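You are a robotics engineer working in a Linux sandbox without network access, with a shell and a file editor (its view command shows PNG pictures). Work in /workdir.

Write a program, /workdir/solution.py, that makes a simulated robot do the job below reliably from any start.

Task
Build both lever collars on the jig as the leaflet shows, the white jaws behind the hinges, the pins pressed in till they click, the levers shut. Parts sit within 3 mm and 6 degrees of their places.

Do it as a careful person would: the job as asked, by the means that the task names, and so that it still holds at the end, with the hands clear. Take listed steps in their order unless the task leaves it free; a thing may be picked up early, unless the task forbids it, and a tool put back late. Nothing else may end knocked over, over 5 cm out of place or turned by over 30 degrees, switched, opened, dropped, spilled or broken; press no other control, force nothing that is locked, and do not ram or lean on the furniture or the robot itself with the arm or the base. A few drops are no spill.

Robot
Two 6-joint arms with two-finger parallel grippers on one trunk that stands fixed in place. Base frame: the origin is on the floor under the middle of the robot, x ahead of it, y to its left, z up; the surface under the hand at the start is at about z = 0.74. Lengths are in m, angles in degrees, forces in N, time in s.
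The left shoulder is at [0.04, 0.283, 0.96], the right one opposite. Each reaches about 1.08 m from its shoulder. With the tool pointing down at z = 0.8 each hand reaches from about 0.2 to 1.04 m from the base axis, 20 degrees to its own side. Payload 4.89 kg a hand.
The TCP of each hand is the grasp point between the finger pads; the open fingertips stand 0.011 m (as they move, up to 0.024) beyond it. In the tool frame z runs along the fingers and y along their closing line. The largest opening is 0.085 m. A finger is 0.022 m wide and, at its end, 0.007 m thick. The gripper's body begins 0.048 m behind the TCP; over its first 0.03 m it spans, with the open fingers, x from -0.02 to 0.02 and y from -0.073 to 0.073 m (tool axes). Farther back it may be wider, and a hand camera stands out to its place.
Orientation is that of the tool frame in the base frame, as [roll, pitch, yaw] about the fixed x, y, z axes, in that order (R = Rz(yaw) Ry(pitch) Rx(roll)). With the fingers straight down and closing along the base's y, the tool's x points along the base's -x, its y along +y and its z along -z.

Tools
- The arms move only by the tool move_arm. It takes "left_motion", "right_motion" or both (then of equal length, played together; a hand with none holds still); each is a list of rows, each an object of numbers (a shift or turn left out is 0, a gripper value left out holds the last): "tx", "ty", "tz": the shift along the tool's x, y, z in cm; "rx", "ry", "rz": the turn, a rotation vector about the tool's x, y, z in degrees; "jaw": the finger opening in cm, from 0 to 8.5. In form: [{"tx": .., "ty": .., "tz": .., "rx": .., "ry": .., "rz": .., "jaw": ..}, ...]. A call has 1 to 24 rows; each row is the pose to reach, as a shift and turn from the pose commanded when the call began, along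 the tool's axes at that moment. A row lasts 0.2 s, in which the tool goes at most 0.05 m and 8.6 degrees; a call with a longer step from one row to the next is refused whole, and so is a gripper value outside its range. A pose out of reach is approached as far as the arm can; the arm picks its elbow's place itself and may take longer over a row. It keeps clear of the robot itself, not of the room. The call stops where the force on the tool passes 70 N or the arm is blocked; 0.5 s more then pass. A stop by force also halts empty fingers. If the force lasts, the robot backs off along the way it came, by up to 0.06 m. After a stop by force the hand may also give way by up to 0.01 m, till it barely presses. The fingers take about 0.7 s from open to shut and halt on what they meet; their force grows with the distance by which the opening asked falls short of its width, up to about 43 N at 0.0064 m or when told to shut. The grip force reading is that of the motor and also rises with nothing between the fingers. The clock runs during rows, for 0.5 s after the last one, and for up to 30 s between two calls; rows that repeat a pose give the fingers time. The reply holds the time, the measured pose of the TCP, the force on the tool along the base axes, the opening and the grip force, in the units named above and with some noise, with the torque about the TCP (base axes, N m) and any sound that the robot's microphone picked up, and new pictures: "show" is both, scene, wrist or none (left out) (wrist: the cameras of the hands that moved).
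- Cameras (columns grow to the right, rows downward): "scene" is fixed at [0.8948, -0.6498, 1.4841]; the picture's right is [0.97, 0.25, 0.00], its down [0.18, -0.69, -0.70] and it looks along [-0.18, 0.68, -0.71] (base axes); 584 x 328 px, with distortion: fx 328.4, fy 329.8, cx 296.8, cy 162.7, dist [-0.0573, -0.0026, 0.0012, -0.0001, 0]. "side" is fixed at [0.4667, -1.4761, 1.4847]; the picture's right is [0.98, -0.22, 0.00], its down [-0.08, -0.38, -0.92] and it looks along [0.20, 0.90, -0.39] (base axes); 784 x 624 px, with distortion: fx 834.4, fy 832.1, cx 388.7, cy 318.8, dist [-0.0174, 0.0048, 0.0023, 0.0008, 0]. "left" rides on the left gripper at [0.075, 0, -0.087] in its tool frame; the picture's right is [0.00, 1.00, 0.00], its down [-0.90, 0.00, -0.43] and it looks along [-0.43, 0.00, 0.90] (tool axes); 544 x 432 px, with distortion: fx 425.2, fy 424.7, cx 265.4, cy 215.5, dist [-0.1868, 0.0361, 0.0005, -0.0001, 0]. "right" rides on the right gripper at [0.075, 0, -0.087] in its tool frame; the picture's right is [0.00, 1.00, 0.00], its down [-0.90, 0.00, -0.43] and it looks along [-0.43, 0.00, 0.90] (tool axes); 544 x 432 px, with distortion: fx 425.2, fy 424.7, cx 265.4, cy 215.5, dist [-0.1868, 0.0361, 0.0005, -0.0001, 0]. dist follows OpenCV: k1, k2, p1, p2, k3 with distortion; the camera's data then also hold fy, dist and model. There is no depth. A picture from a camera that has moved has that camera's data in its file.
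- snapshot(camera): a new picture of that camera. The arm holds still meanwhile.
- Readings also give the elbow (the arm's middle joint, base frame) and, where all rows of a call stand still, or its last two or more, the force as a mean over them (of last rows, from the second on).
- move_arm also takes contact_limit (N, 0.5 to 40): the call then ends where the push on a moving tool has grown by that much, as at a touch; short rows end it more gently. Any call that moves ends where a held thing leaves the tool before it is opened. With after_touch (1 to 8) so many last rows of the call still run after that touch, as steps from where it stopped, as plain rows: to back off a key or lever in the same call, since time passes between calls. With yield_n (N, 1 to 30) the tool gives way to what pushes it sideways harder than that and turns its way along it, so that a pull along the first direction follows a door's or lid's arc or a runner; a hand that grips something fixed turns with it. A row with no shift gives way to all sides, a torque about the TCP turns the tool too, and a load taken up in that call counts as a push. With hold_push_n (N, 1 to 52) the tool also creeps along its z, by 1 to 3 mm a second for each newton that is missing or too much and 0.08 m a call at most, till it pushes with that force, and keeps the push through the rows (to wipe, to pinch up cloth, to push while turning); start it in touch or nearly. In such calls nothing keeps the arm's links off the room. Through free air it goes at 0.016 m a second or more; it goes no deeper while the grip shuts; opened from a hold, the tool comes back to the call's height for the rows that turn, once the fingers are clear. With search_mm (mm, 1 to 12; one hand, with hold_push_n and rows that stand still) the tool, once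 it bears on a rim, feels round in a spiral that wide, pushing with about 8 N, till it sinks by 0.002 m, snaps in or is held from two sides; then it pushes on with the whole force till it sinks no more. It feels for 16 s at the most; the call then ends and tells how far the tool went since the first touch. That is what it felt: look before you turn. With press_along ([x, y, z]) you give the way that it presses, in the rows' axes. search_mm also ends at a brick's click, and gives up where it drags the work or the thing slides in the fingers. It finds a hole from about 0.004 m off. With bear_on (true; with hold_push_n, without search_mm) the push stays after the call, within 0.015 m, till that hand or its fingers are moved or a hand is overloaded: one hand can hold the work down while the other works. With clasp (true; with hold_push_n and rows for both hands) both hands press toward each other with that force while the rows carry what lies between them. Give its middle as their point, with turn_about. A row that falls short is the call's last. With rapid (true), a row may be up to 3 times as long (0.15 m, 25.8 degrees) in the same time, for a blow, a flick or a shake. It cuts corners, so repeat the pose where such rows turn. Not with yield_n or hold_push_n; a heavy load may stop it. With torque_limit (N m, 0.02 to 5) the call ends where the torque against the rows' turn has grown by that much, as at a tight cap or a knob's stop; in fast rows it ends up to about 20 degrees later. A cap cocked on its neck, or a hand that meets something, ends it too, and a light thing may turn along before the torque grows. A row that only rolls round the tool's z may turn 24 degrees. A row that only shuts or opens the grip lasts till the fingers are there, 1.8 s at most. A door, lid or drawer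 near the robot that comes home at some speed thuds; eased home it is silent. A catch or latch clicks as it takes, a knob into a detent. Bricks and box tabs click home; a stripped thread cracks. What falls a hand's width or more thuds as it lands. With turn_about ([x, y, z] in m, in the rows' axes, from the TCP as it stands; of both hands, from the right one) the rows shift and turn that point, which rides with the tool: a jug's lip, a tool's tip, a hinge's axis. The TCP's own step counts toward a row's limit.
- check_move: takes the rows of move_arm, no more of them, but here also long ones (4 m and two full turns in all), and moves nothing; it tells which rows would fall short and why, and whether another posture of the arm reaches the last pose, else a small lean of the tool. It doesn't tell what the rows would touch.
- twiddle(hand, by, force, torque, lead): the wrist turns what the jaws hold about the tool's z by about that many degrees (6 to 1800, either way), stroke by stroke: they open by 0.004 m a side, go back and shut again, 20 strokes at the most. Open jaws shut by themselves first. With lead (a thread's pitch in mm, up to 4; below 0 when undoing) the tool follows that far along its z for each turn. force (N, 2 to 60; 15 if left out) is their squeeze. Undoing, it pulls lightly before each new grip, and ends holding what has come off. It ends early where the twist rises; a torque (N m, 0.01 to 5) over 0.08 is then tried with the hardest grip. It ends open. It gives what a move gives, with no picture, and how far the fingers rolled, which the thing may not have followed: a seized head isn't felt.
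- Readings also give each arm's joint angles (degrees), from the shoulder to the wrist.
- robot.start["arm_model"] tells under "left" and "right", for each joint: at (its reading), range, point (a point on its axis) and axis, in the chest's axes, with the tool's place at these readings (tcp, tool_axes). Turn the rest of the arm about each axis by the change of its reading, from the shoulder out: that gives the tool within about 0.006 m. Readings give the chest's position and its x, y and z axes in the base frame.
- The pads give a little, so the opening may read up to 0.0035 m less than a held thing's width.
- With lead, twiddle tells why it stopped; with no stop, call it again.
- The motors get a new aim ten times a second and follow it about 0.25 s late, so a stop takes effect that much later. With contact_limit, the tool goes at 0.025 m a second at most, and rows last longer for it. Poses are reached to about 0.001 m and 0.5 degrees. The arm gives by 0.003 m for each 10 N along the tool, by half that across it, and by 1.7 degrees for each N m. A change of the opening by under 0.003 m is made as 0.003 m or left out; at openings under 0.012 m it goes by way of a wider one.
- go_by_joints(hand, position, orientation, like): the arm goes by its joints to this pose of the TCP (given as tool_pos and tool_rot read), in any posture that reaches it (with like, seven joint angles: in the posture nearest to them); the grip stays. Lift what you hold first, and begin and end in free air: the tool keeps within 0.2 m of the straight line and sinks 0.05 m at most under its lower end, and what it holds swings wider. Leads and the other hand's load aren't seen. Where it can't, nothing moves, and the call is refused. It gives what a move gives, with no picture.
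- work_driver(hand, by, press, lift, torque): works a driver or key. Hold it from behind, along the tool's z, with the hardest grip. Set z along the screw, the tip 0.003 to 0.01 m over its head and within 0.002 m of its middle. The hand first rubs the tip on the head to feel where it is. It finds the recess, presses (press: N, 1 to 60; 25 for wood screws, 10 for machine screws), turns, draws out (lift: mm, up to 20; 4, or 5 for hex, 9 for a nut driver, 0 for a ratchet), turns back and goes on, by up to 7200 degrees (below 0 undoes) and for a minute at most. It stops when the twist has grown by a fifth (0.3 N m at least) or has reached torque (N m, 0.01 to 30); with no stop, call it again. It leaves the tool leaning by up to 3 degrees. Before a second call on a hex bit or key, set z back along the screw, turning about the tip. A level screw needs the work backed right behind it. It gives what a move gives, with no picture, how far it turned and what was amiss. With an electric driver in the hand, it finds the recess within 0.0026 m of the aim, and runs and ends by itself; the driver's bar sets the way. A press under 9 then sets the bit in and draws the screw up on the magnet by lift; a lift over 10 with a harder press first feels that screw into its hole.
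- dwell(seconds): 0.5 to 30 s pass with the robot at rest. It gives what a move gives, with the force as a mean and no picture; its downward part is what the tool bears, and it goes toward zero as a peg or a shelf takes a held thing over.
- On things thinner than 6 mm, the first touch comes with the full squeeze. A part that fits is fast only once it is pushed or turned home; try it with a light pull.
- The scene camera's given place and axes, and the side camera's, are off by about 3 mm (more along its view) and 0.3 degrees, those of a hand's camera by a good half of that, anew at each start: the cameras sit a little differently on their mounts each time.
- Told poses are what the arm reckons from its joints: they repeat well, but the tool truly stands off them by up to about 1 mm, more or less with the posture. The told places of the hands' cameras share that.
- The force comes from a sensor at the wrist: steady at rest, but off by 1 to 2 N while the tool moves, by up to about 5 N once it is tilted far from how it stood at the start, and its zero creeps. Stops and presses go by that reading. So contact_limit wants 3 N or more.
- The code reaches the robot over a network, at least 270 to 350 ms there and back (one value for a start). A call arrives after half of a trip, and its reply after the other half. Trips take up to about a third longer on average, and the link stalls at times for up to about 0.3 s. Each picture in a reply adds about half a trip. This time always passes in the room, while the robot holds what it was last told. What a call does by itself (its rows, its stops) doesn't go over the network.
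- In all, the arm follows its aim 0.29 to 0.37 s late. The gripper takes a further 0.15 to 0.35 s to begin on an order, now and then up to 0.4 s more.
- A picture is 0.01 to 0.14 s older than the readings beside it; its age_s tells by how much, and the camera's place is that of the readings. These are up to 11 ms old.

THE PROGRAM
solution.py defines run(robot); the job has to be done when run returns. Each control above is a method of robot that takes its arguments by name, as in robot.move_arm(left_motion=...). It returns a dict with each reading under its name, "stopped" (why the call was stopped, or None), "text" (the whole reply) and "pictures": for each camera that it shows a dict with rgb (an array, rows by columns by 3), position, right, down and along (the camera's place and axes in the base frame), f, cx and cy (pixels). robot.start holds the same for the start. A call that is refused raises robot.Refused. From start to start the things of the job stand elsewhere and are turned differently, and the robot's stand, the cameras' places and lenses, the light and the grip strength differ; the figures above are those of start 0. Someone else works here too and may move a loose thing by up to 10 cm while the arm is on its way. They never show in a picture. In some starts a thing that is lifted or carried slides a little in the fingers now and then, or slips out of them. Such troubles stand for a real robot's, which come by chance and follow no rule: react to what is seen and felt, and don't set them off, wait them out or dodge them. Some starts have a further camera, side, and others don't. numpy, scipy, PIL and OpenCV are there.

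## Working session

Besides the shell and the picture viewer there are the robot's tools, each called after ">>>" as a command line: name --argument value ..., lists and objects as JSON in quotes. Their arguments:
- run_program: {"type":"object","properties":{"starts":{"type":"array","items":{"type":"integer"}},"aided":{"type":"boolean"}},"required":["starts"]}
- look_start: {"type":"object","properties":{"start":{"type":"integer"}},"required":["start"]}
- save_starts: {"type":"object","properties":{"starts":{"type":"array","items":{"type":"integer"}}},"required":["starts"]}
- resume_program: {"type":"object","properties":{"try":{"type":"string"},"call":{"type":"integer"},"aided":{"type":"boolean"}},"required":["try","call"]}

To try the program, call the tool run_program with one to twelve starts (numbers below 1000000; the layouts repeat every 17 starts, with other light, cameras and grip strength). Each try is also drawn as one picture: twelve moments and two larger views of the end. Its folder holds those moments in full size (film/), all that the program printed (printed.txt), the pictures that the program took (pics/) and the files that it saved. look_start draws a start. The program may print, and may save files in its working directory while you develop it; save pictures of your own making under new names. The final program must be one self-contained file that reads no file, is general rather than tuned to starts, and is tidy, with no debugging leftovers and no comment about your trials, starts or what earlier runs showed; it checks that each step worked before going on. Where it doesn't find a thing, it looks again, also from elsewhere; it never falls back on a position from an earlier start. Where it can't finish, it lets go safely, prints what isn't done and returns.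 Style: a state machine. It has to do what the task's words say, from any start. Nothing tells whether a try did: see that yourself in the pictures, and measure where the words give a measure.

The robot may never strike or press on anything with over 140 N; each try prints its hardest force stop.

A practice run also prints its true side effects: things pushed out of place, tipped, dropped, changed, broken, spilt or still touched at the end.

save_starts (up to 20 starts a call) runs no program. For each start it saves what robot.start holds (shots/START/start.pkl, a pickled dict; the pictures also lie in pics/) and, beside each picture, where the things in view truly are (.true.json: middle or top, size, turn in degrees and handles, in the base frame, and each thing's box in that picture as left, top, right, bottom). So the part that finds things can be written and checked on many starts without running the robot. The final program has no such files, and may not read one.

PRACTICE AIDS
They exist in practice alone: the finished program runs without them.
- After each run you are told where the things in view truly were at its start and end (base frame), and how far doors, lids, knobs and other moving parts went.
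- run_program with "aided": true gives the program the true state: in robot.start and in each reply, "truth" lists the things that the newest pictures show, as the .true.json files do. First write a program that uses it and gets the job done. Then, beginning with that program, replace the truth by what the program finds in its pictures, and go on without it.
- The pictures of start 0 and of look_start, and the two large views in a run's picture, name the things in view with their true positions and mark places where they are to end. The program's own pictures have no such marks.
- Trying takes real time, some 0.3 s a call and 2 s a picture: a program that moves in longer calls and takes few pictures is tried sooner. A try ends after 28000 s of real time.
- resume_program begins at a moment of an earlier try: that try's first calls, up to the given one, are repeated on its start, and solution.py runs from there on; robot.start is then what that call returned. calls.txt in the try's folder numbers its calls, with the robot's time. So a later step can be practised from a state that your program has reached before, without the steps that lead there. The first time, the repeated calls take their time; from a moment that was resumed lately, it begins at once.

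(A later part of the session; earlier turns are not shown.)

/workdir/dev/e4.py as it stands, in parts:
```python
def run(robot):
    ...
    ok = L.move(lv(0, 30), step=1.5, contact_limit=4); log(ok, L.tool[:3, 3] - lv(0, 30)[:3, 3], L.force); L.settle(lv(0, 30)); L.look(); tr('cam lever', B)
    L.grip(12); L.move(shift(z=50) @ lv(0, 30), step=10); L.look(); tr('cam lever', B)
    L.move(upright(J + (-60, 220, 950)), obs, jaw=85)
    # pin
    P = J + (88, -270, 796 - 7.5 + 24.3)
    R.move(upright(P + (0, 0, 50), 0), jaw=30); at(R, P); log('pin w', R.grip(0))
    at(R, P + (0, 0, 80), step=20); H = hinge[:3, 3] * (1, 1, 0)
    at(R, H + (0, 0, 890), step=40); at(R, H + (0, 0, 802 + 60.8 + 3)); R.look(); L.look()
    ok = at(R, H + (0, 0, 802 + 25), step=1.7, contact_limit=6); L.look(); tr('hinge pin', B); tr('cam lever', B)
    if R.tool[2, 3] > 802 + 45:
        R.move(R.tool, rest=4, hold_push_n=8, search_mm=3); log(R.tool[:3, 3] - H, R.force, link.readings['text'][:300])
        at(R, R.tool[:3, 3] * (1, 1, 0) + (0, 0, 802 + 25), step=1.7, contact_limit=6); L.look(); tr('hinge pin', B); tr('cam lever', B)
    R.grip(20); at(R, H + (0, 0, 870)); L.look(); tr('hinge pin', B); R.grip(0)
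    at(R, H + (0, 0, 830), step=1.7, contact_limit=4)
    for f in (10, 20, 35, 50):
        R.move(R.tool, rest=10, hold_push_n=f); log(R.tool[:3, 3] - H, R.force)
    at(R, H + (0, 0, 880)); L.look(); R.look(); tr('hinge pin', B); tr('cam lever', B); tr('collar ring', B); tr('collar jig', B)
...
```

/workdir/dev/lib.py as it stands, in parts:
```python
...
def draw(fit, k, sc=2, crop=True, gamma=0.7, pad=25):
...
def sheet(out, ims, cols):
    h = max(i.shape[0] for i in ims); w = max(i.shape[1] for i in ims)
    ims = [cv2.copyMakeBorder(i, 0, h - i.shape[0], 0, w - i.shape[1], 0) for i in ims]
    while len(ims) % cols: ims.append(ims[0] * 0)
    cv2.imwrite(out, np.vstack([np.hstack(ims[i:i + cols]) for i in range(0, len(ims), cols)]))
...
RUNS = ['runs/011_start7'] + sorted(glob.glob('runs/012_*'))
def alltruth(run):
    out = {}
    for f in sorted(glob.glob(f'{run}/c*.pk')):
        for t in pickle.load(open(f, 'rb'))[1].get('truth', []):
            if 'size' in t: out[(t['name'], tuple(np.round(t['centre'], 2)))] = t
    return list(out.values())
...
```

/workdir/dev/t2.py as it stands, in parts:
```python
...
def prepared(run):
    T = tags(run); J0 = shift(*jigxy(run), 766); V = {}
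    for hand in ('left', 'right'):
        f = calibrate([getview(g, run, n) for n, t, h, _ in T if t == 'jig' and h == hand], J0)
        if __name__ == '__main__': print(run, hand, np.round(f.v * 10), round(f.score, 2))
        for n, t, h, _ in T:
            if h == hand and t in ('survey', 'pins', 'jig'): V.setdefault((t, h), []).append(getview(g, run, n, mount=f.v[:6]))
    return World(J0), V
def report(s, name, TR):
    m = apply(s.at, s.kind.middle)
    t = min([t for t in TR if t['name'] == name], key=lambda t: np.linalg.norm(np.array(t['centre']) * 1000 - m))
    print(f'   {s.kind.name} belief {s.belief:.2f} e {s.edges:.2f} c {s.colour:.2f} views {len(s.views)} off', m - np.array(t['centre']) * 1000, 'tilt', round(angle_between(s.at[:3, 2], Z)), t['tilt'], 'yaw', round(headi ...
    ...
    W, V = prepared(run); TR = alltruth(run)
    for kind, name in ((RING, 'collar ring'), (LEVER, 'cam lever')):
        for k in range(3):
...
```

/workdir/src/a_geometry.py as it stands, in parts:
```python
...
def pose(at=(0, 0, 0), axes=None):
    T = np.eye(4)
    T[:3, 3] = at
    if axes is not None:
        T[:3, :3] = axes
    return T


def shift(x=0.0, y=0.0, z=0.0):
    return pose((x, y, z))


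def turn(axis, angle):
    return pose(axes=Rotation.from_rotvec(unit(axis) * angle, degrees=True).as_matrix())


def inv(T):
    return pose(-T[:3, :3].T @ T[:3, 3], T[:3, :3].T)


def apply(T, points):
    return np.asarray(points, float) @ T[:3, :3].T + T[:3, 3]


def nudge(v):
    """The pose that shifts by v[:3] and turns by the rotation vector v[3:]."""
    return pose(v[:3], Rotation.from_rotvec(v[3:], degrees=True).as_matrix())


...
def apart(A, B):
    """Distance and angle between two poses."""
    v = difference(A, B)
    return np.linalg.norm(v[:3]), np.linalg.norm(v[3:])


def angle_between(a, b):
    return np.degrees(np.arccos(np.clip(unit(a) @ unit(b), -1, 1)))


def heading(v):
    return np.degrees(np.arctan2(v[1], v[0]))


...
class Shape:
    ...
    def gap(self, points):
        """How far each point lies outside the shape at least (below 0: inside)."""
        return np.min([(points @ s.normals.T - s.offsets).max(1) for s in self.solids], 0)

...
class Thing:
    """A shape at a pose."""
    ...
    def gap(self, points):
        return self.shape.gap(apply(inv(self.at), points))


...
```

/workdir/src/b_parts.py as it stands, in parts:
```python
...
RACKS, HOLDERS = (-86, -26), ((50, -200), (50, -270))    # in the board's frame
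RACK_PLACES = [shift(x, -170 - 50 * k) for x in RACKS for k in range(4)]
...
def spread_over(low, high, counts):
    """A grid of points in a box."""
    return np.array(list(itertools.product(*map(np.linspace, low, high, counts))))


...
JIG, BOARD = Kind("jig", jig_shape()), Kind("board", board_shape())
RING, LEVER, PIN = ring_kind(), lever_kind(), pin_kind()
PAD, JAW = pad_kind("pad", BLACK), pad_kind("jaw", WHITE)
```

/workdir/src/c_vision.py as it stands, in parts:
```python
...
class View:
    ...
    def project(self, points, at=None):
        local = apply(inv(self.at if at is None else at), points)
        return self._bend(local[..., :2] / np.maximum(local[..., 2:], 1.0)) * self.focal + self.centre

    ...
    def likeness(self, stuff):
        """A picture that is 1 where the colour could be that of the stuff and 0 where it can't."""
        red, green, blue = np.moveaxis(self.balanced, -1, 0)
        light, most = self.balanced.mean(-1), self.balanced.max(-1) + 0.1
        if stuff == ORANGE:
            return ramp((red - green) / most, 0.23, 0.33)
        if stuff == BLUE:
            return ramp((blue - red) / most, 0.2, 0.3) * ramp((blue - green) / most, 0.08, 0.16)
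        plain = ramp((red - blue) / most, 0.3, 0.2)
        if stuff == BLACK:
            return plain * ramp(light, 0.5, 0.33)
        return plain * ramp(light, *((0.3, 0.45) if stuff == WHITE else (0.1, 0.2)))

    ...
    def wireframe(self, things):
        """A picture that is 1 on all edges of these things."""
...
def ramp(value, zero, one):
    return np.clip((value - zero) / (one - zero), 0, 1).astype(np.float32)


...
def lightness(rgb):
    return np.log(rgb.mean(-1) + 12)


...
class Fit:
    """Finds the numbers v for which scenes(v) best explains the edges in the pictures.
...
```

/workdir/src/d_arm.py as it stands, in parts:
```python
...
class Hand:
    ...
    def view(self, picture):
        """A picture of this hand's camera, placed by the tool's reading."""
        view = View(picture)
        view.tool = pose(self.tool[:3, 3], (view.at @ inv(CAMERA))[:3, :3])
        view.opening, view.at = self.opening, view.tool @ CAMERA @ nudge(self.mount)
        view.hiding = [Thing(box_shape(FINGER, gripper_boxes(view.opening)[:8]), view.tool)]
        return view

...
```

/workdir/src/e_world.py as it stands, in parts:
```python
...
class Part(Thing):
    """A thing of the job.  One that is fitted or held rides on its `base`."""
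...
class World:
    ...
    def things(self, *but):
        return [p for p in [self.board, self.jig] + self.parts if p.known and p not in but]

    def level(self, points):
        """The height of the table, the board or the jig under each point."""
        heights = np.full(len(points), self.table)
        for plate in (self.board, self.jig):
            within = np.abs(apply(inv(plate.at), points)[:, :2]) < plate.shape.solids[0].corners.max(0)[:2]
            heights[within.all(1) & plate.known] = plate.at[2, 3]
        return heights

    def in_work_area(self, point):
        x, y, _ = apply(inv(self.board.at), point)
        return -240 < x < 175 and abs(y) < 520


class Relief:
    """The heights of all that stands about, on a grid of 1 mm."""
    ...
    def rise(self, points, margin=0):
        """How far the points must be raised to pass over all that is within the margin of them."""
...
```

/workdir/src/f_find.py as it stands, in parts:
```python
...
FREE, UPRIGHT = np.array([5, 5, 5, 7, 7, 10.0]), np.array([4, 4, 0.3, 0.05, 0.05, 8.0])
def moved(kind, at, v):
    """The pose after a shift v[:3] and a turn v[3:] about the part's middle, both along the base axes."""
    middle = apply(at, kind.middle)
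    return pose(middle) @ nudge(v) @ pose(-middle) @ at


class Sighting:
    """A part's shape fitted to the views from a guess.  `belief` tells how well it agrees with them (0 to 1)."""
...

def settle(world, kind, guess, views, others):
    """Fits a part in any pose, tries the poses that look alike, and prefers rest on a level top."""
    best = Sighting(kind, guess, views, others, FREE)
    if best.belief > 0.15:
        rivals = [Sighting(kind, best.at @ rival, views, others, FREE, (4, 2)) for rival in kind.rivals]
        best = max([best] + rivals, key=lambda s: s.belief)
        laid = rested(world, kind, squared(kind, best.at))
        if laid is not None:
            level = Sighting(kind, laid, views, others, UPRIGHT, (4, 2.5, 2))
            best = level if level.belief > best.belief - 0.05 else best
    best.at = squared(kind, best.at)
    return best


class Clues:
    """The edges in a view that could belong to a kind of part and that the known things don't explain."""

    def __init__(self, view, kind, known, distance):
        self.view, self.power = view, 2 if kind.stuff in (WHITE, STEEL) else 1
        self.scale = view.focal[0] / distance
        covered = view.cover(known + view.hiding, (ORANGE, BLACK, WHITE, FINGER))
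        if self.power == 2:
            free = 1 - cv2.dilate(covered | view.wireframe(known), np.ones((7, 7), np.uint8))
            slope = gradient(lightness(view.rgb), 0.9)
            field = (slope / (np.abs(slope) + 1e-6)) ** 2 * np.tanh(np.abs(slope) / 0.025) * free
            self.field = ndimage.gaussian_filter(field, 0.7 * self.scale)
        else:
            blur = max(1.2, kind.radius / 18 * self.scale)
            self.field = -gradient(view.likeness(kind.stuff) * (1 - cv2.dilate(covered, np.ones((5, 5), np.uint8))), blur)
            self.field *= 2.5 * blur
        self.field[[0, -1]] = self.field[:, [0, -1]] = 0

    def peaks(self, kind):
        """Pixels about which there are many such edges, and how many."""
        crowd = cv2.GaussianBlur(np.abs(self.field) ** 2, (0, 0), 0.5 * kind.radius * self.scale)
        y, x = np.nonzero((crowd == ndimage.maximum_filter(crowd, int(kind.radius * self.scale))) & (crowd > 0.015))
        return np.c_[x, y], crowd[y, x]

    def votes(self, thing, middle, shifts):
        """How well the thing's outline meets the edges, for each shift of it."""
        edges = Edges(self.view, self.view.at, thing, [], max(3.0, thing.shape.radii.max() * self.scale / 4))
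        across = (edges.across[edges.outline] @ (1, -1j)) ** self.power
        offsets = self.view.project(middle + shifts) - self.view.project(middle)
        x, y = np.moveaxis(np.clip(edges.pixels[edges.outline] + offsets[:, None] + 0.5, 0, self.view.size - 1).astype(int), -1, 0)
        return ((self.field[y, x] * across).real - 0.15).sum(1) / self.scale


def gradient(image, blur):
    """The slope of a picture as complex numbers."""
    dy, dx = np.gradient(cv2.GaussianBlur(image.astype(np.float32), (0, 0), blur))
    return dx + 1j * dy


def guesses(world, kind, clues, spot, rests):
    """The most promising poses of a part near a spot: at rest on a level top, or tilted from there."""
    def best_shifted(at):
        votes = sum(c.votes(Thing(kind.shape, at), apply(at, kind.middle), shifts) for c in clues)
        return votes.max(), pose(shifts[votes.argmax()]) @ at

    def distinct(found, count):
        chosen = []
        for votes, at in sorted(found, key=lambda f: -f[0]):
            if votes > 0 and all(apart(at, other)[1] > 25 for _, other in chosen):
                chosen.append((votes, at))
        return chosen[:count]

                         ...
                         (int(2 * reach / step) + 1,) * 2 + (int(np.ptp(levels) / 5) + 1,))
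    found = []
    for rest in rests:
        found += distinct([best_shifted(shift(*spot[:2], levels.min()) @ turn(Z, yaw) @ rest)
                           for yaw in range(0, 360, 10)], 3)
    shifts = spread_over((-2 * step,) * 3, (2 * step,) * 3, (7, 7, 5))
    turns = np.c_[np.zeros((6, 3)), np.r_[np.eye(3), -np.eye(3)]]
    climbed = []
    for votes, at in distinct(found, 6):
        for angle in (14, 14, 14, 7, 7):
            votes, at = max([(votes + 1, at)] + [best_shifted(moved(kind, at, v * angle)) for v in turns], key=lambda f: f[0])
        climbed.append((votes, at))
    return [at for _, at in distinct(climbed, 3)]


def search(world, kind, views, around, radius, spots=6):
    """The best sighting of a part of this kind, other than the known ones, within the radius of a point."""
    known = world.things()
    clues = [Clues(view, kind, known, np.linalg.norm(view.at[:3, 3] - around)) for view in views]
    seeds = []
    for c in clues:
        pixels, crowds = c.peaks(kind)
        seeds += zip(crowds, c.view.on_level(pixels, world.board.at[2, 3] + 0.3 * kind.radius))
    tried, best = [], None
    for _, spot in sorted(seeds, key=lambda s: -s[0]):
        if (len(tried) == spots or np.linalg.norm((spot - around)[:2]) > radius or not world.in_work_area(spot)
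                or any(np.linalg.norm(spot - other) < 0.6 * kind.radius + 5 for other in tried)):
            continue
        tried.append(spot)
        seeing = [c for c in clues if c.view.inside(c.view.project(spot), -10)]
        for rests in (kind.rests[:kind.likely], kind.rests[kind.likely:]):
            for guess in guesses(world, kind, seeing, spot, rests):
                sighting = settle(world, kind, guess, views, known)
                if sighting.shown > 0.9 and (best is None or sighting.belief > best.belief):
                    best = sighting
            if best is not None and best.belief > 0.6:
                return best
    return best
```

```bash
cd /workdir && cat > dev/t3.py <<'EOF'
import sys; sys.path.insert(0,'dev')
from t2 import *
import cProfile, pstats
ims = []
for run, tilt in (('runs/012_start18', 23), ('runs/012_start27', 90), ('runs/012_start30', 90)):
    W, V = prepared(run); TR = alltruth(run)
    t = [t for t in TR if t['name'] == 'cam lever' and t['tilt'] == tilt][0]; print(t)
    c = np.array(t['centre']) * 1000; views = V['survey', 'left']
    clues = [Clues(v, LEVER, W.things(), np.linalg.norm(v.at[:3, 3] - c)) for v in views]
    pr = cProfile.Profile(); pr.enable()
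    G = guesses(W, LEVER, clues, c, LEVER.rests[:3])
    for at in G:
        s = settle(W, LEVER, at, views, W.things())
        print('guess', apply(at, LEVER.middle) - c, round(angle_between(at[:3, 2], Z)), round(heading(at[:3, 0])), sum(k.votes(Thing(LEVER.shape, at), apply(at, LEVER.middle), np.zeros((1, 3))) for k in clues), end=''); report(s, 'cam lever', TR)
        ims += [draw(s.fit, k, 2, pad=12) for k in range(len(s.views))][:3]
    pr.disable()
pstats.Stats(pr).sort_stats('tottime').print_stats(7)
sheet('v/a.png', ims, 6)
EOF
python dev/t3.py | cut -c1-190 | grep -v '^$'
```

```text
{'name': 'cam lever', 'centre': [0.866, 0.352, 0.76], 'size': [0.044, 0.064, 0.025], 'yaw': -42.0, 'tilt': 23, 'foot_top_z': [0.74, 0.781]}
guess [ 1.4  0.4 -7.4] 69 -63 [71.1]   lever belief 0.23 e 0.32 c 0.85 views 4 off [-0.2 -2.  -3.1] tilt 75 23 yaw -77 -42.0
guess [-0.4 -1.4 -2.6] 111 -130 [63.9]   lever belief 0.24 e 0.34 c 0.84 views 4 off [  3.   -3.3 -10.3] tilt 115 23 yaw -132 -42.0
guess [-2.4 -0.4  0.7] 62 135 [54.]   lever belief 0.22 e 0.35 c 0.79 views 4 off [-2.6 -0.6  1.8] tilt 60 23 yaw 133 -42.0
{'name': 'cam lever', 'centre': [0.862, 0.361, 0.753], 'size': [0.044, 0.064, 0.025], 'yaw': 84.0, 'tilt': 90, 'foot_top_z': [0.719, 0.788]}
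guess [-0.5 -1.4 -0.6] 118 -132 [73.]   lever belief 0.48 e 0.51 c 0.98 views 4 off [-2.4 -2.7  0.7] tilt 115 90 yaw -117 84.0
guess [ 2.3 -1.4 -6.4] 62 -70 [81.5]   lever belief 0.50 e 0.52 c 0.98 views 4 off [-0.1 -1.9 -3.3] tilt 64 90 yaw -69 84.0
guess [-1.4 -1.4  2.4] 90 94 [52.1]   lever belief 0.84 e 0.86 c 0.99 views 4 off [-0.4 -0.3  1.1] tilt 90 90 yaw 85 84.0
{'name': 'cam lever', 'centre': [0.913, 0.333, 0.753], 'size': [0.044, 0.064, 0.025], 'yaw': 87.0, 'tilt': 90, 'foot_top_z': [0.715, 0.79]}
guess [ 3.4 -1.4 -3.6] 55 -65 [113.3]   lever belief 0.34 e 0.42 c 0.91 views 4 off [ 4.1 -1.4 -2. ] tilt 62 90 yaw -70 87.0
guess [ 2.3 -1.4 -1.1] 125 -138 [110.1]   lever belief 0.33 e 0.39 c 0.92 views 4 off [ 3.4 -4.1 -1.9] tilt 125 90 yaw -128 87.0
guess [ 2.4  0.4 -0.4] 126 43 [100.7]   lever belief 0.39 e 0.45 c 0.93 views 4 off [ 0.8 -0.1  0.2] tilt 132 90 yaw 41 87.0
         1057098 function calls (1057077 primitive calls) in 4.827 seconds
   Ordered by: internal time
   List reduced from 278 to 7 due to restriction <7>
   ncalls  tottime  percall  cumtime  percall filename:lineno(function)
     1164    1.012    0.001    4.079    0.004 src/f_find.py:102(votes)
    30864    0.813    0.000    1.011    0.000 src/c_vision.py:25(_bend)
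    38426    0.499    0.000    0.499    0.000 {method 'reduce' of 'numpy.ufunc' objects}
     1416    0.342    0.000    0.569    0.000 src/a_geometry.py:148(cast)
     1212    0.257    0.000    2.534    0.002 src/c_vision.py:118(__init__)
```

View /workdir/v/a.png

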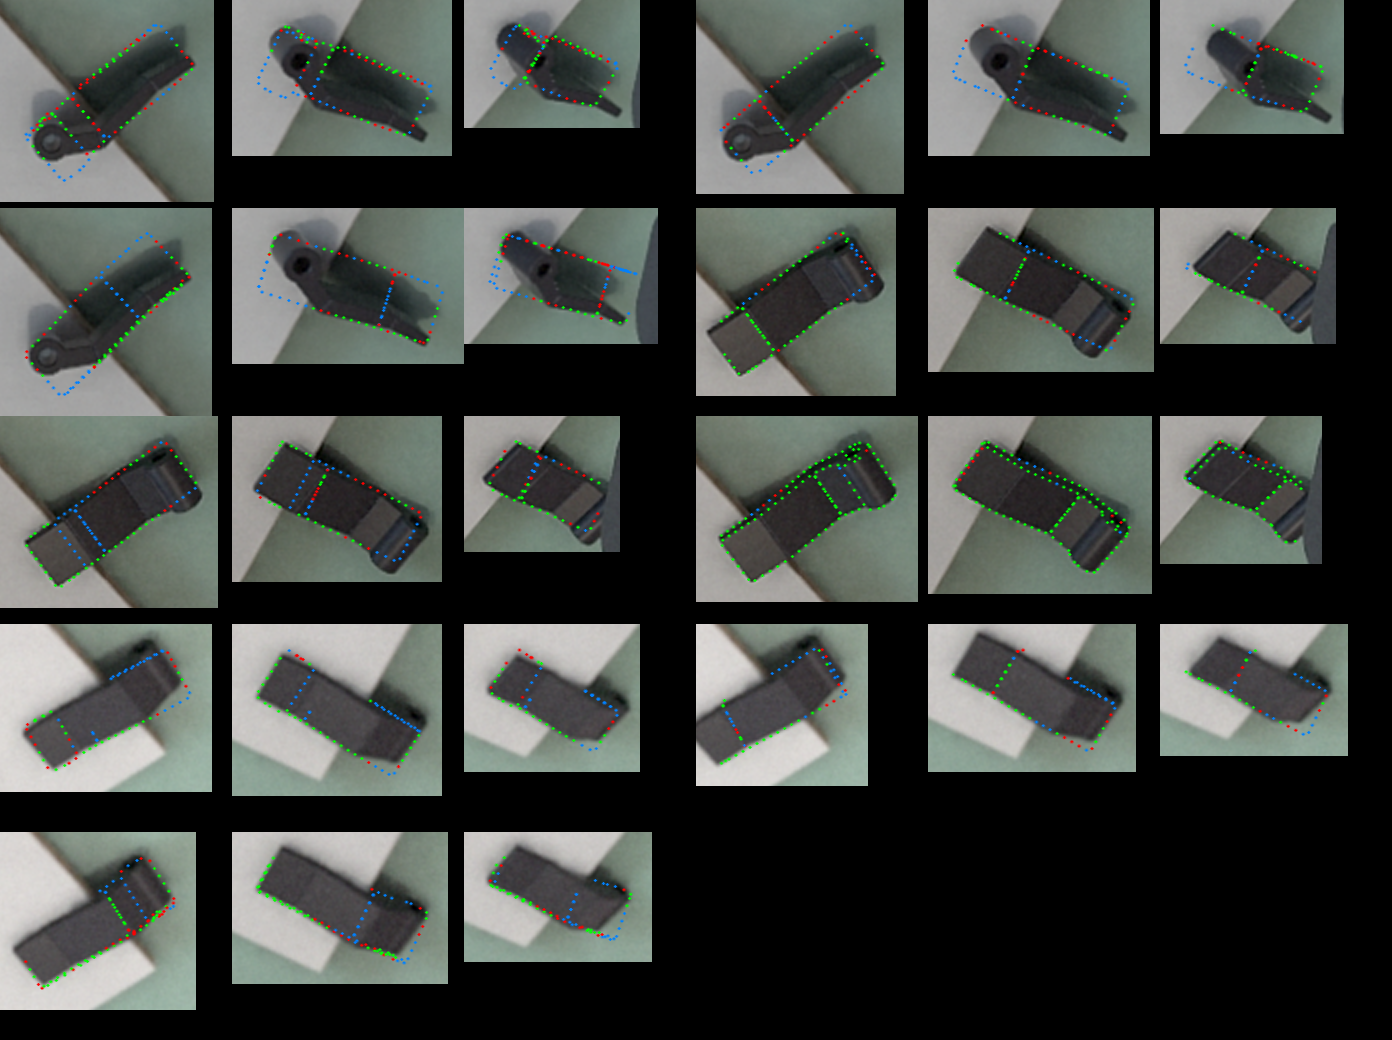

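```bash
cd /workdir && python - <<'EOF'
s = open('src/f_find.py').read()
a = s.index("    def votes("); b = s.index("def gradient(")
s = s[:a] + '''    def votes(self, thing, middle, shifts):
        """How well the thing's outline meets the edges, for each shift of it."""
        pixels, outward, length = outline(self.view, thing)
        offsets = self.view.project(middle + shifts) - self.view.project(middle)
        x, y = (np.clip(pixels[:, k] + offsets[:, k, None] + 0.5, 0, self.view.size[k] - 1).astype(np.int32) for k in (0, 1))
        return ((self.field[y, x] @ outward.conj() ** self.power).real - 0.15 * len(pixels)) * length / self.scale


def outline(view, thing, size=160, every=6):
    """Pixels on a thing's outline, the outward direction at each, and the length that each stands for."""
    pixels = view.project(apply(thing.at, thing.shape.corners))
    zoom = (size - 4) / np.ptp(pixels, axis=0).max()
    corner = pixels.min(0) - 2 / zoom
    points = np.round((pixels - corner) * zoom).astype(np.int32)
    mask = np.zeros((size, size), np.uint8)
    for own in np.split(points, np.cumsum([len(s.corners) for s in thing.shape.solids])[:-1]):
        cv2.fillConvexPoly(mask, cv2.convexHull(own), 1)
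    loops = [c[:, 0] @ (1, 1j) for c in cv2.findContours(mask, cv2.RETR_LIST, cv2.CHAIN_APPROX_NONE)[0] if len(c) > 20]
    at = np.concatenate([loop[::every] for loop in loops])
    chord = np.concatenate([(np.roll(loop, -every // 2) - np.roll(loop, every // 2))[::every] for loop in loops])
    return np.c_[at.real, at.imag] / zoom + corner, 1j * chord / (np.abs(chord) + 1e-6), np.abs(chord).mean() / zoom


''' + s[b:]
open('src/f_find.py', 'w').write(s)
s = open('src/c_vision.py').read()
s = s.replace("        plain = ramp((red - blue) / most, 0.3, 0.2)\n", "        plain = ramp(np.abs(red - blue) / most, 0.3, 0.2) * ramp((green - (red + blue) / 2) / most, 0.09, 0.05)\n")
open('src/c_vision.py', 'w').write(s)
EOF
python dev/t3.py | cut -c1-190 | grep -v '^$' | grep -v "^{"
```

```text
guess [-1.4  0.4  3.5] 21 -42 [358.8]   lever belief 0.44 e 0.63 c 0.84 views 4 off [-0.8 -1.2  1.1] tilt 23 23 yaw -42 -42.0
guess [-0.4 -1.4 -4.6] 62 -61 [224.]   lever belief 0.10 e 0.32 c 0.57 views 4 off [-0.2 -2.1 -2.9] tilt 75 23 yaw -77 -42.0
guess [-3.3 -0.4  1.4] 117 65 [222.2]   lever belief 0.10 e 0.36 c 0.54 views 4 off [-2.1 -0.3 -0.2] tilt 115 23 yaw 60 -42.0
guess [-0.4 -1.4 -0.8] 76 -81 [391.3]   lever belief 0.47 e 0.58 c 0.90 views 4 off [-2.3 -1.2  0.9] tilt 82 90 yaw -85 84.0
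guess [0.5 0.4 1.7] 35 144 [373.6]   lever belief 0.43 e 0.53 c 0.90 views 4 off [-0.1 -0.7 -0.2] tilt 53 90 yaw 126 84.0
guess [ 1.4 -1.4  1.9] 76 108 [352.6]   lever belief 0.73 e 0.87 c 0.92 views 4 off [-0.4 -0.2  1.2] tilt 90 90 yaw 85 84.0
guess [ 3.4 -1.4 -0.8] 69 -75 [412.3]   lever belief 0.35 e 0.43 c 0.89 views 4 off [-1.3 -1.2  0.1] tilt 64 90 yaw -64 87.0
guess [-4.2  0.4  4.9] 97 85 [414.]   lever belief 0.69 e 0.78 c 0.94 views 4 off [ 0.  -0.2 -0.5] tilt 89 90 yaw 87 87.0
guess [-0.4 -1.4  1.7] 98 -121 [356.6]   lever belief 0.34 e 0.43 c 0.89 views 4 off [-1.2 -1.1 -0.4] tilt 108 90 yaw -130 87.0
         433654 function calls (431305 primitive calls) in 1.975 seconds
   Ordered by: internal time
   List reduced from 294 to 7 due to restriction <7>
   ncalls  tottime  percall  cumtime  percall filename:lineno(function)
     1164    0.521    0.000    1.283    0.001 src/f_find.py:102(votes)
    11580    0.269    0.000    0.269    0.000 {method 'reduce' of 'numpy.ufunc' objects}
     3492    0.157    0.000    0.241    0.000 src/f_find.py:106(<genexpr>)
     5256    0.147    0.000    0.185    0.000 src/c_vision.py:25(_bend)
     4056    0.061    0.000    0.278    0.000 src/c_vision.py:33(project)
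     1164    0.057    0.000    0.350    0.000 src/f_find.py:110(outline)
     7931    0.050    0.000    0.052    0.000 src/a_geometry.py:44(apply)
```

```bash
cd /workdir && python - <<'EOF'
s = open('src/f_find.py').read()
s = s.replace("    return [at for _, at in distinct(climbed, 3)]", "    return [at for _, at in distinct(climbed, 5)]")
s = s.replace("    for votes, at in distinct(found, 6):", "    for votes, at in distinct(found, 7):")
s = s.replace("    known = world.things()\n    clues", "    known, relief = world.things(), Relief(world)\n    clues")
s = s.replace('''                if sighting.shown > 0.9 and (best is None or sighting.belief > best.belief):
                    best = sighting
''', '''                points = apply(sighting.at, kind.skin)
                borne = relief.rise(points, 2) > -5 and (world.level(points) - points[:, 2]).max() < 5
                if borne and sighting.shown > 0.9 and sighting.belief > (best.belief if best else 0.25):
                    best = sighting
''')
s = s.replace("            if best is not None and best.belief > 0.6:", "            if best and best.belief > 0.55:")
s = s.replace('''        for rests in (kind.rests[:kind.likely], kind.rests[kind.likely:]):
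''', '''        for rests in filter(len, (kind.rests[:kind.likely], kind.rests[kind.likely:])):
''')
open('src/f_find.py', 'w').write(s)
s = open('src/e_world.py').read()
s = s.replace("return -240 < x < 175 and abs(y) < 520", "return -190 < x < 175 and abs(y) < 520")
open('src/e_world.py', 'w').write(s)
EOF
cat > dev/t4.py <<'EOF'
import sys; sys.path.insert(0,'dev')
from t2 import *
np.set_printoptions(precision=2)
for run in RUNS[int(sys.argv[1]):int(sys.argv[2])]:
    W, V = prepared(run); TR = alltruth(run); views = V['survey', 'right']
    B0 = W.board.at
    f = Fit(lambda x: [(v, v.at, [Thing(BOARD.shape, B0 @ nudge(np.r_[x[:3], 0, 0, x[3]]))], [W.jig] + v.hiding) for v in views + V['survey', 'left']], [3, 3, .5, 1])
    print(run, 'board', f.v, round(f.score, 2))
    out = []
    for place in RACK_PLACES:
        S = [Sighting(k, B0 @ place @ r, views, W.things(), UPRIGHT * (.3, 1, 1, 1, 1, .2), (4, 2)) for k in (PAD, JAW) for r in (np.eye(4), turn(Z, 180))]
        out.append('/'.join(f'{s.belief * 100:02.0f}' for s in S)); b = max(S, key=lambda s: s.belief); W.parts.append(Part(b.kind, b.at))
    print('  ', *out)
    for vs, tag in ((views, 'far'), (V['pins', 'right'], 'near')):
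        for at in HOLDERS:
            s = Sighting(PIN, B0 @ shift(*at), vs, W.things(), UPRIGHT * (.3, .3, 1, 1, 1, .01), (4, 2)); print(f'   holder {tag} {s.belief:.2f} e {s.edges:.2f} c {s.colour:.2f}', end='')
            if tag == 'near' and s.belief > .4: W.parts.append(Part(PIN, s.at))
    print([t['tilt'] for t in TR if t['name'] == 'hinge pin'])
    keep = list(W.parts)
    for vs, tag in ((views, 'far'), (V['pins', 'right'], 'near')):
        W.parts = list(keep)
        for k in range(3 - sum(p.kind is PIN for p in keep)):
            t = time.time(); s = search(W, PIN, vs, apply(B0, (50, -235, 0)), 150)
            if s is None: print('  ', tag, 'none', round(time.time() - t, 1)); break
            print('  ', tag, round(time.time() - t, 1), end=''); report(s, 'hinge pin', TR); W.parts.append(Part(PIN, s.at))
EOF
(python dev/t4.py 0 4 > v/o1.txt 2>&1 & python dev/t4.py 4 8 > v/o2.txt 2>&1; wait); cat v/o1.txt v/o2.txt | cut -c1-200
```

```text
runs/011_start7 board [ 0.79 -0.71  0.7   0.08] 0.77
   00/00/89/72 33/33/00/00 44/37/00/00 56/52/00/00 52/40/00/00 46/31/00/00 00/00/41/32 54/44/00/00
   holder far 0.02 e 0.13 c 0.42   holder far 0.75 e 0.75 c 1.00   holder near 0.00 e 0.07 c 0.22   holder near 0.68 e 0.68 c 1.00[84, 0]
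   far 15.4   pin belief 0.35 e 0.37 c 0.97 views 2 off [-121.8    37.01    0.61] tilt 171 0 yaw -151 -90.0
   far 15.9   pin belief 0.33 e 0.33 c 1.00 views 2 off [-120.92  -24.32  -14.32] tilt 75 0 yaw 84 -90.0
   near none 12.3
runs/012_start18 board [ 0.13 -0.89 -0.07  0.18] 0.71
   00/00/87/67 42/35/00/01 41/41/00/00 52/49/00/00 55/40/00/00 57/36/00/00 00/00/49/30 59/40/01/01
   holder far 0.63 e 0.63 c 1.00   holder far 0.76 e 0.78 c 0.99   holder near 0.69 e 0.70 c 1.00   holder near 0.67 e 0.67 c 1.00[0, 0]
   far 16.3   pin belief 0.42 e 0.44 c 0.99 views 2 off [-122.54  -58.01  -11.51] tilt 83 0 yaw -90 -90.0
   near none 13.1
runs/012_start21 board [ 0.44 -0.95  0.04  0.08] 0.7
   00/00/72/57 34/34/00/01 34/32/00/00 55/41/00/00 50/35/00/00 45/34/00/00 00/00/41/27 54/35/01/01
   holder far 0.01 e 0.04 c 0.42   holder far 0.68 e 0.71 c 0.98   holder near 0.01 e 0.11 c 0.26   holder near 0.62 e 0.62 c 1.00[84, 0]
   far 1.4   pin belief 0.55 e 0.57 c 0.99 views 2 off [0.79 1.14 1.34] tilt 98 84 yaw -139 -33.0
   far 20.1   pin belief 0.40 e 0.42 c 0.98 views 2 off [-15.4    7.6   -1.98] tilt 88 84 yaw -103 -33.0
   near none 10.2
runs/012_start27 board [ 0.39 -0.58 -0.5   0.17] 0.71
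   00/00/90/73 39/37/00/00 38/35/00/00 51/47/00/00 56/33/00/00 57/27/00/00 00/00/45/30 58/40/01/01
   holder far 0.68 e 0.68 c 1.00   holder far 0.02 e 0.16 c 0.37   holder near 0.76 e 0.77 c 1.00   holder near 0.01 e 0.15 c 0.24[0, 84]
   far 13.8   pin belief 0.62 e 0.67 c 0.96 views 2 off [-2.    1.23 -0.34] tilt 84 84 yaw 69 -52.0
   far 18.6   pin belief 0.39 e 0.58 c 0.82 views 2 off [-16.23  -6.73   1.26] tilt 158 0 yaw -176 -90.0
   near none 10.1
runs/012_start28 board [ 0.92 -0.98  0.67  0.13] 0.73
   00/00/88/68 40/34/01/02 40/38/00/00 50/44/00/00 45/33/01/00 44/28/01/01 00/00/41/28 49/33/02/02
   holder far 0.64 e 0.66 c 0.99   holder far 0.01 e 0.08 c 0.26   holder near 0.69 e 0.71 c 0.99   holder near 0.00 e 0.12 c 0.19[0, 84]
   far 14.6   pin belief 0.52 e 0.52 c 1.00 views 2 off [3.91 2.13 1.25] tilt 90 84 yaw -19 -172.0
   far 16.0   pin belief 0.41 e 0.47 c 0.94 views 2 off [-118.49  -49.67   12.6 ] tilt 124 84 yaw -91 -172.0
   near 1.1   pin belief 0.60 e 0.61 c 0.99 views 2 off [ 0.09 -0.29  0.07] tilt 84 84 yaw -19 -172.0
   near 11.7   pin belief 0.31 e 0.31 c 1.00 views 2 off [-11.58  11.49  18.76] tilt 168 84 yaw 46 -172.0
runs/012_start30 board [ 0.71 -0.84  0.11  0.15] 0.74
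   00/00/88/67 39/32/03/03 44/40/01/01 57/53/00/00 57/39/01/01 54/34/01/01 00/00/43/31 55/42/01/01
   holder far 0.79 e 0.80 c 0.99   holder far 0.75 e 0.78 c 0.98   holder near 0.80 e 0.80 c 0.99   holder near 0.71 e 0.71 c 1.00[0, 0]
   far 15.3   pin belief 0.42 e 0.45 c 0.96 views 2 off [-122.39  -34.83   -4.99] tilt 119 0 yaw -92 -90.0
   near 14.0   pin belief 0.28 e 0.31 c 0.95 views 1 off [-63.54 -37.35 -15.82] tilt 67 0 yaw -103 -90.0
runs/012_start31 board [ 0.71 -0.02 -0.19  0.12] 0.72
   00/00/89/72 39/38/01/00 45/39/00/00 57/54/00/00 55/39/00/00 54/33/00/01 00/00/50/31 54/37/02/01
   holder far 0.61 e 0.62 c 0.99   holder far 0.80 e 0.82 c 0.99   holder near 0.76 e 0.76 c 1.00   holder near 0.67 e 0.67 c 1.00[0, 0]
   far 17.4   pin belief 0.41 e 0.42 c 0.99 views 2 off [-122.05  -41.74  -17.29] tilt 84 0 yaw -90 -90.0
   near 10.9   pin belief 0.25 e 0.35 c 0.86 views 2 off [-62.99  -5.98  -8.27] tilt 82 0 yaw -89 -90.0
runs/012_start33 board [0.39 0.03 0.23 0.08] 0.79
   00/00/93/76 50/43/01/01 42/40/00/00 62/55/00/00 61/48/00/00 61/35/00/00 00/00/56/34 67/45/01/01
   holder far 0.02 e 0.12 c 0.41   holder far 0.01 e 0.09 c 0.40   holder near 0.01 e 0.11 c 0.29   holder near 0.01 e 0.11 c 0.32[84, 84]
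   far 1.9   pin belief 0.73 e 0.75 c 0.99 views 2 off [-0.66 -1.95 -0.33] tilt 84 84 yaw -33 87.0
   far 14.6   pin belief 0.43 e 0.46 c 0.96 views 2 off [-136.42  -45.45   11.82] tilt 131 84 yaw -89 -155.0
   far 15.4   pin belief 0.44 e 0.46 c 0.98 views 2 off [-135.35   -8.68   -0.28] tilt 84 84 yaw -90 -155.0
   near 2.4   pin belief 0.77 e 0.77 c 1.00 views 2 off [-0.15  0.16 -0.2 ] tilt 84 84 yaw 87 -155.0
   near 2.3   pin belief 0.61 e 0.64 c 0.98 views 2 off [-0.52 -0.97 -0.21] tilt 84 84 yaw -27 87.0
   near none 10.7
```

```bash
cd /workdir && python - <<'EOF'
s = open('src/f_find.py').read()
a = s.index("    def peaks("); b = s.index("    def votes(")
s = s[:a] + '''    def any_near(self, point, radius):
        x, y = self.view.project(point)
        box = np.clip(np.array([y, y, x, x]) + np.array([-1, 1, -1, 1]) * radius * self.scale, 0, None).astype(int)
        return np.sum(np.abs(self.field[box[0]:box[1], box[2]:box[3]]) > 0.3) > 30

''' + s[b:]
a = s.index("def guesses(")
s = s[:a] + '''def guesses(world, kind, clues, spots, reach, rests):
    """The most promising poses of a part within reach of the spots: at rest on a level top, or tilted from there."""
    def best_shifted(at, shifts):
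        middle = apply(at, kind.middle)
        votes = sum((c.votes(Thing(kind.shape, at), middle, shifts) for c in clues if c.any_near(middle, reach)),
                    np.zeros(len(shifts)))
        return votes.max(), pose(shifts[votes.argmax()]) @ at

    def distinct(found, count):
        chosen = []
        for votes, at in sorted(found, key=lambda f: -f[0]):
            if votes > 0 and len(chosen) < count and all(np.any(np.array(apart(at, other)) > (kind.radius / 2, 25))
                                                         for _, other in chosen):
                chosen.append((votes, at))
        return chosen

    step, found = kind.radius / 14, []
    for rest in rests:
        at_rest = []
        for spot in spots:
            levels = world.level(spot + spread_over((-1, -1, 0), (1, 1, 0), (5, 5, 1)) * (reach + kind.radius / 2))
            shifts = spread_over((-reach, -reach, 0), (reach, reach, np.ptp(levels)),
                                 (int(2 * reach / step) + 1,) * 2 + (int(np.ptp(levels) / 5) + 1,))
            at_rest += [best_shifted(shift(*spot[:2], levels.min()) @ turn(Z, yaw) @ rest, shifts)
                        for yaw in range(0, 360, 10)]
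        found += distinct(at_rest, 12 // len(rests))
    shifts = spread_over((-2 * step,) * 3, (2 * step,) * 3, (7, 7, 5))
    turns = np.c_[np.zeros((6, 3)), np.r_[np.eye(3), -np.eye(3)]]
    climbed = []
    for votes, at in found:
        for angle in (14, 14, 7, 7):
            tilted = [best_shifted(moved(kind, at, v * angle), shifts) for v in turns]
            votes, at = max([(1.03 * votes, at)] + tilted, key=lambda f: f[0])
        climbed.append((votes, at))
    return [at for _, at in distinct(climbed, 7)]


def plausible(world, relief, kind, at):
    """Whether a part could be at this pose: borne by something, and inside of nothing."""
    points = apply(at, kind.skin)
    return (world.in_work_area(points.mean(0)) and relief.rise(points, 2) > -5 and points[:, 2].min() > world.table - 4
            and all(np.mean(thing.gap(points) < -2.5) < 0.03 for thing in world.things()))


def search(world, kind, views, around, radius):
    """The best sighting of a part of this kind, other than the known ones, within the radius of a point."""
    known, relief, reach = world.things(), Relief(world), 0.5 * kind.radius + 14
    clues = [Clues(view, kind, known, np.linalg.norm(view.at[:3, 3] - around)) for view in views]
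    steps = np.arange(-20, 21) * 2 * reach
    spots = [np.r_[around[:2] + (x, y), world.board.at[2, 3]] for x in steps for y in steps if np.hypot(x, y) < radius + reach]
    spots = [spot for spot in spots if world.in_work_area(spot, reach) and any(c.any_near(spot, 1.5 * reach) for c in clues)]
    best = None
    for rests in filter(len, (kind.rests[:kind.likely], kind.rests[kind.likely:])):
        for guess in guesses(world, kind, clues, spots, reach, rests):
            sighting = settle(world, kind, guess, views, known)
            if (sighting.shown > 0.9 and sighting.belief > (best.belief if best else 0.3)
                    and plausible(world, relief, kind, sighting.at)):
                best = sighting
        if best and best.belief > 0.5:
            break
    return best
'''
open('src/f_find.py', 'w').write(s)
s = open('src/e_world.py').read()
s = s.replace('''    def in_work_area(self, point):
        x, y, _ = apply(inv(self.board.at), point)
        return -190 < x < 175 and abs(y) < 520''', '''    def in_work_area(self, point, margin=0.0):
        x, y, _ = apply(inv(self.board.at), point)
        return -190 - margin < x < 175 + margin and abs(y) < 520 + margin''')
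open('src/e_world.py', 'w').write(s)
s = open('dev/t4.py').read()
s = s.replace("    print('  ', *out)\n", "").replace("; print(f'   holder {tag} {s.belief:.2f} e {s.edges:.2f} c {s.colour:.2f}', end='')", "").replace("range(3 - sum", "range(2 + (tag == 'near') * (run in RUNS[:2]) - sum").replace("    print(run, 'board', f.v, round(f.score, 2))", "    print(run, end=' ')")
open('dev/t4.py', 'w').write(s)
EOF
(python dev/t4.py 0 4 > v/o1.txt 2>&1 & python dev/t4.py 4 8 > v/o2.txt 2>&1; wait); cat v/o1.txt v/o2.txt | cut -c1-200
```

```text
runs/011_start7 [84, 0]
   far 18.0   pin belief 0.50 e 0.51 c 1.00 views 2 off [-6.5   2.06 -0.32] tilt 84 84 yaw 161 -79.0
   near 18.5   pin belief 0.30 e 0.41 c 0.86 views 2 off [-8.06  3.68 20.  ] tilt 154 84 yaw -14 -79.0
   near none 23.5
runs/012_start18 [0, 0]
   near none 22.5
runs/012_start21 [84, 0]
   far 18.8   pin belief 0.38 e 0.38 c 1.00 views 2 off [-10.47  -7.93  18.21] tilt 164 84 yaw -1 -33.0
   near 6.8   pin belief 0.41 e 0.44 c 0.96 views 2 off [-1.1   1.96  3.14] tilt 98 84 yaw -136 -33.0
runs/012_start27 [0, 84]
   far 11.4   pin belief 0.32 e 0.49 c 0.81 views 2 off [-21.59  -8.84  15.55] tilt 178 84 yaw -74 -52.0
   near 4.0   pin belief 0.57 e 0.59 c 0.99 views 2 off [-2.15  0.99 -0.29] tilt 84 84 yaw 68 -52.0
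runs/012_start28 [0, 84]
   far 18.3   pin belief 0.54 e 0.55 c 0.99 views 2 off [ 1.63 -3.06  2.68] tilt 79 84 yaw -20 -172.0
   near 10.6   pin belief 0.60 e 0.61 c 0.99 views 2 off [ 0.07 -0.29  0.06] tilt 84 84 yaw -19 -172.0
runs/012_start30 [0, 0]
runs/012_start31 [0, 0]
runs/012_start33 [84, 84]
   far none 36.8
   near 10.8   pin belief 0.77 e 0.77 c 1.00 views 2 off [-0.15  0.16 -0.2 ] tilt 84 84 yaw 87 -155.0
   near 11.5   pin belief 0.62 e 0.64 c 0.98 views 2 off [-0.52 -0.99 -0.21] tilt 84 84 yaw -27 87.0
```

```bash
cd /workdir && cat > dev/t5.py <<'EOF'
import sys; sys.path.insert(0,'dev')
from t2 import *
ims = []
for run in ('runs/011_start7', 'runs/012_start21', 'runs/012_start27'):
    W, V = prepared(run); TR = alltruth(run)
    t = [t for t in TR if t['name'] == 'hinge pin' and t['tilt'] > 50][0]; c = np.array(t['centre']) * 1000
    row = []
    for v in V['pins', 'right'] + V['survey', 'right'][:1]:
        d = np.linalg.norm(v.at[:3, 3] - c); k = Clues(v, PIN, W.things(), d); x, y = v.project(c).astype(int); r = int(38 * k.scale)
        a = (255 * (v.rgb[..., ::-1] / 255) ** .8).astype('u1')
        hsv = np.dstack([np.angle(k.field) % (2 * np.pi) / 2 / np.pi * 180, np.full(k.field.shape, 255), np.abs(k.field) * 255]).astype('u1')
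        for im in (a, cv2.cvtColor(hsv, cv2.COLOR_HSV2BGR)):
            ims.append(cv2.resize(im[max(y - r, 0):y + r, max(x - r, 0):x + r], (230, 230), interpolation=cv2.INTER_CUBIC))
sheet('v/a.png', ims, 6)
EOF
python dev/t5.py
```

```text
(no output)
```

View /workdir/v/a.png

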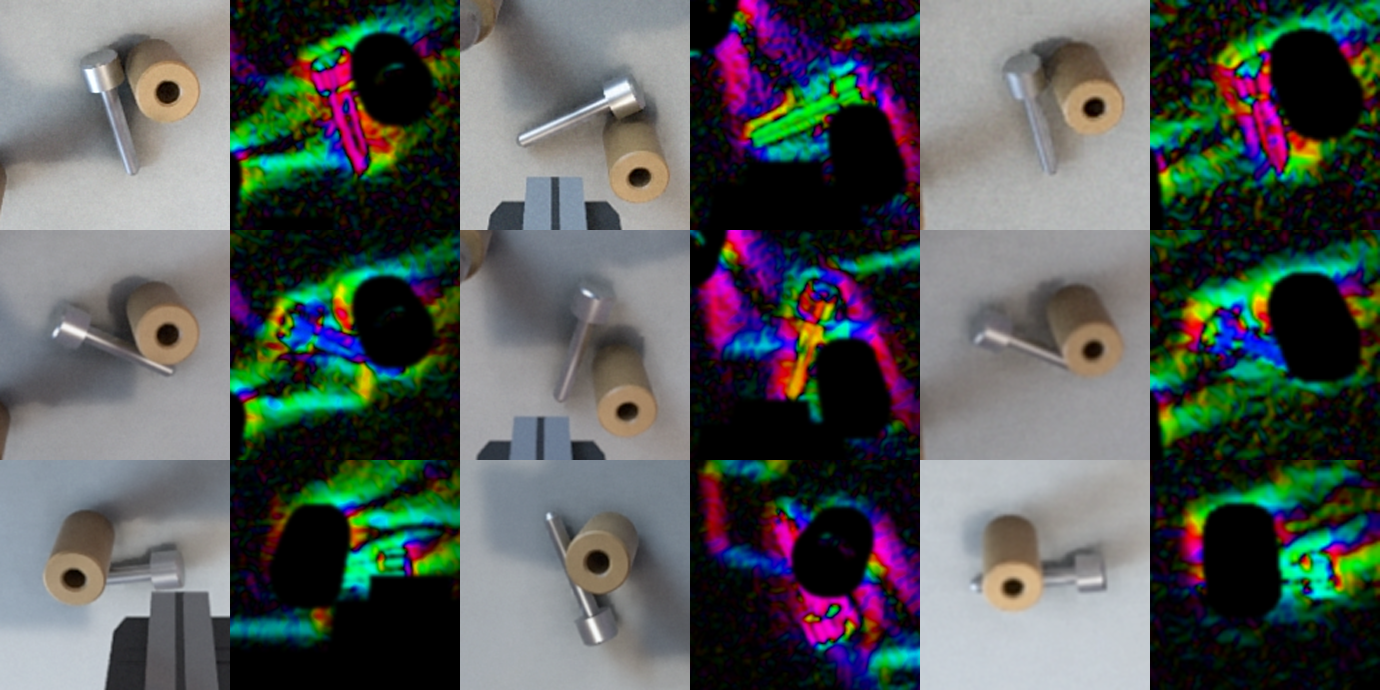

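```bash
cd /workdir && python - <<'EOF'
s = open('src/f_find.py').read()
s = s.replace('''            slope = gradient(lightness(view.rgb), 0.9)
            field = (slope / (np.abs(slope) + 1e-6)) ** 2 * np.tanh(np.abs(slope) / 0.025) * free
            self.field = ndimage.gaussian_filter(field, 0.7 * self.scale)
''', '''            slope = gradient(lightness(view.rgb), 1.0)
            sharp = np.maximum(np.abs(slope) - 1.15 * np.abs(gradient(lightness(view.rgb), 3.0)) - 0.004, 0)
            plain = cv2.dilate(view.likeness(kind.stuff), np.ones((3, 3), np.uint8))
            field = (slope / (np.abs(slope) + 1e-6)) ** 2 * np.tanh(sharp / 0.015) * free * plain
            self.field = 1.5 * ndimage.gaussian_filter(field, 0.55 * self.scale)
''')
s = s.replace("free = 1 - cv2.dilate(covered | view.wireframe(known), np.ones((7, 7), np.uint8))", "free = 1 - cv2.dilate(covered | view.wireframe(known), np.ones((5, 5), np.uint8))")
a = s.index("def settle("); b = s.index("class Clues")
s = s[:a] + '''def settle(world, kind, guess, views, others):
    """Fits a part in any pose, tries the poses that look alike, and prefers rest on a level top."""
    best = Sighting(kind, guess, views, others, FREE)
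    if best.belief > 0.15:
        rivals = [Sighting(kind, best.at @ rival, views, others, FREE, (4, 2)) for rival in kind.rivals]
        best = max([best] + rivals, key=lambda s: s.belief)
        best.belief -= 0.08
        for laid in (rested(world, kind, squared(kind, at)) for at in (best.at, guess)):
            if laid is not None:
                best = max(best, Sighting(kind, laid, views, others, UPRIGHT, (4, 2.5, 2)), key=lambda s: s.belief)
    best.at = squared(kind, best.at)
    return best


''' + s[b:]
s = s.replace("[(1.03 * votes, at)]", "[(1.1 * votes if angle > 10 else 1.05 * votes, at)]")
s = s.replace('''            votes, at = max([(1.1 * votes if angle > 10 else 1.05 * votes, at)] + tilted, key=lambda f: f[0])
''', '''            better = max(tilted, key=lambda f: f[0])
            votes, at = better if better[0] > 1.08 * votes else (votes, at)
''')
open('src/f_find.py', 'w').write(s)
EOF
python dev/t5.py; (python dev/t4.py 0 4 > v/o1.txt 2>&1 & python dev/t4.py 4 8 > v/o2.txt 2>&1; wait); cat v/o1.txt v/o2.txt | cut -c1-200
```

```text
runs/011_start7 [84, 0]
   far 24.3   pin belief 0.38 e 0.38 c 1.00 views 2 off [ 3.98 -1.59 -0.28] tilt 84 84 yaw -18 -79.0
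   near 7.6   pin belief 0.42 e 0.47 c 0.95 views 2 off [ 0.11  0.43 -0.39] tilt 84 84 yaw 164 -79.0
   near none 5.0
runs/012_start18 [0, 0]
   near none 5.4
runs/012_start21 [84, 0]
   far 6.6   pin belief 0.53 e 0.53 c 0.99 views 2 off [-1.38 -1.01 -0.3 ] tilt 84 84 yaw -153 -33.0
   near 4.7   pin belief 0.56 e 0.58 c 0.98 views 2 off [0.49 0.62 0.23] tilt 84 84 yaw -150 -33.0
runs/012_start27 [0, 84]
   far 2.7   pin belief 0.63 e 0.67 c 0.96 views 2 off [-2.01  1.23 -0.34] tilt 84 84 yaw 69 -52.0
   near 2.1   pin belief 0.63 e 0.65 c 0.99 views 2 off [-0.9   0.56 -0.32] tilt 84 84 yaw 62 -52.0
runs/012_start28 [0, 84]
   far 10.5   pin belief 0.56 e 0.57 c 0.99 views 2 off [ 0.62 -1.49 -0.28] tilt 84 84 yaw -16 -172.0
   near 12.4   pin belief 0.61 e 0.62 c 0.99 views 2 off [ 0.07 -0.29  0.07] tilt 84 84 yaw -19 -172.0
runs/012_start30 [0, 0]
runs/012_start31 [0, 0]
runs/012_start33 [84, 84]
   far 7.1   pin belief 0.76 e 0.84 c 1.00 views 2 off [ 1.09  0.14 -1.64] tilt 79 84 yaw 90 -155.0
   far 8.0   pin belief 0.72 e 0.82 c 0.99 views 2 off [-1.34 -1.03 -0.92] tilt 81 84 yaw -34 87.0
   near 6.2   pin belief 0.77 e 0.78 c 1.00 views 2 off [-0.15  0.17 -0.2 ] tilt 84 84 yaw 87 -155.0
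   near 4.6   pin belief 0.61 e 0.64 c 0.98 views 2 off [-0.52 -0.98 -0.21] tilt 84 84 yaw -27 87.0
```

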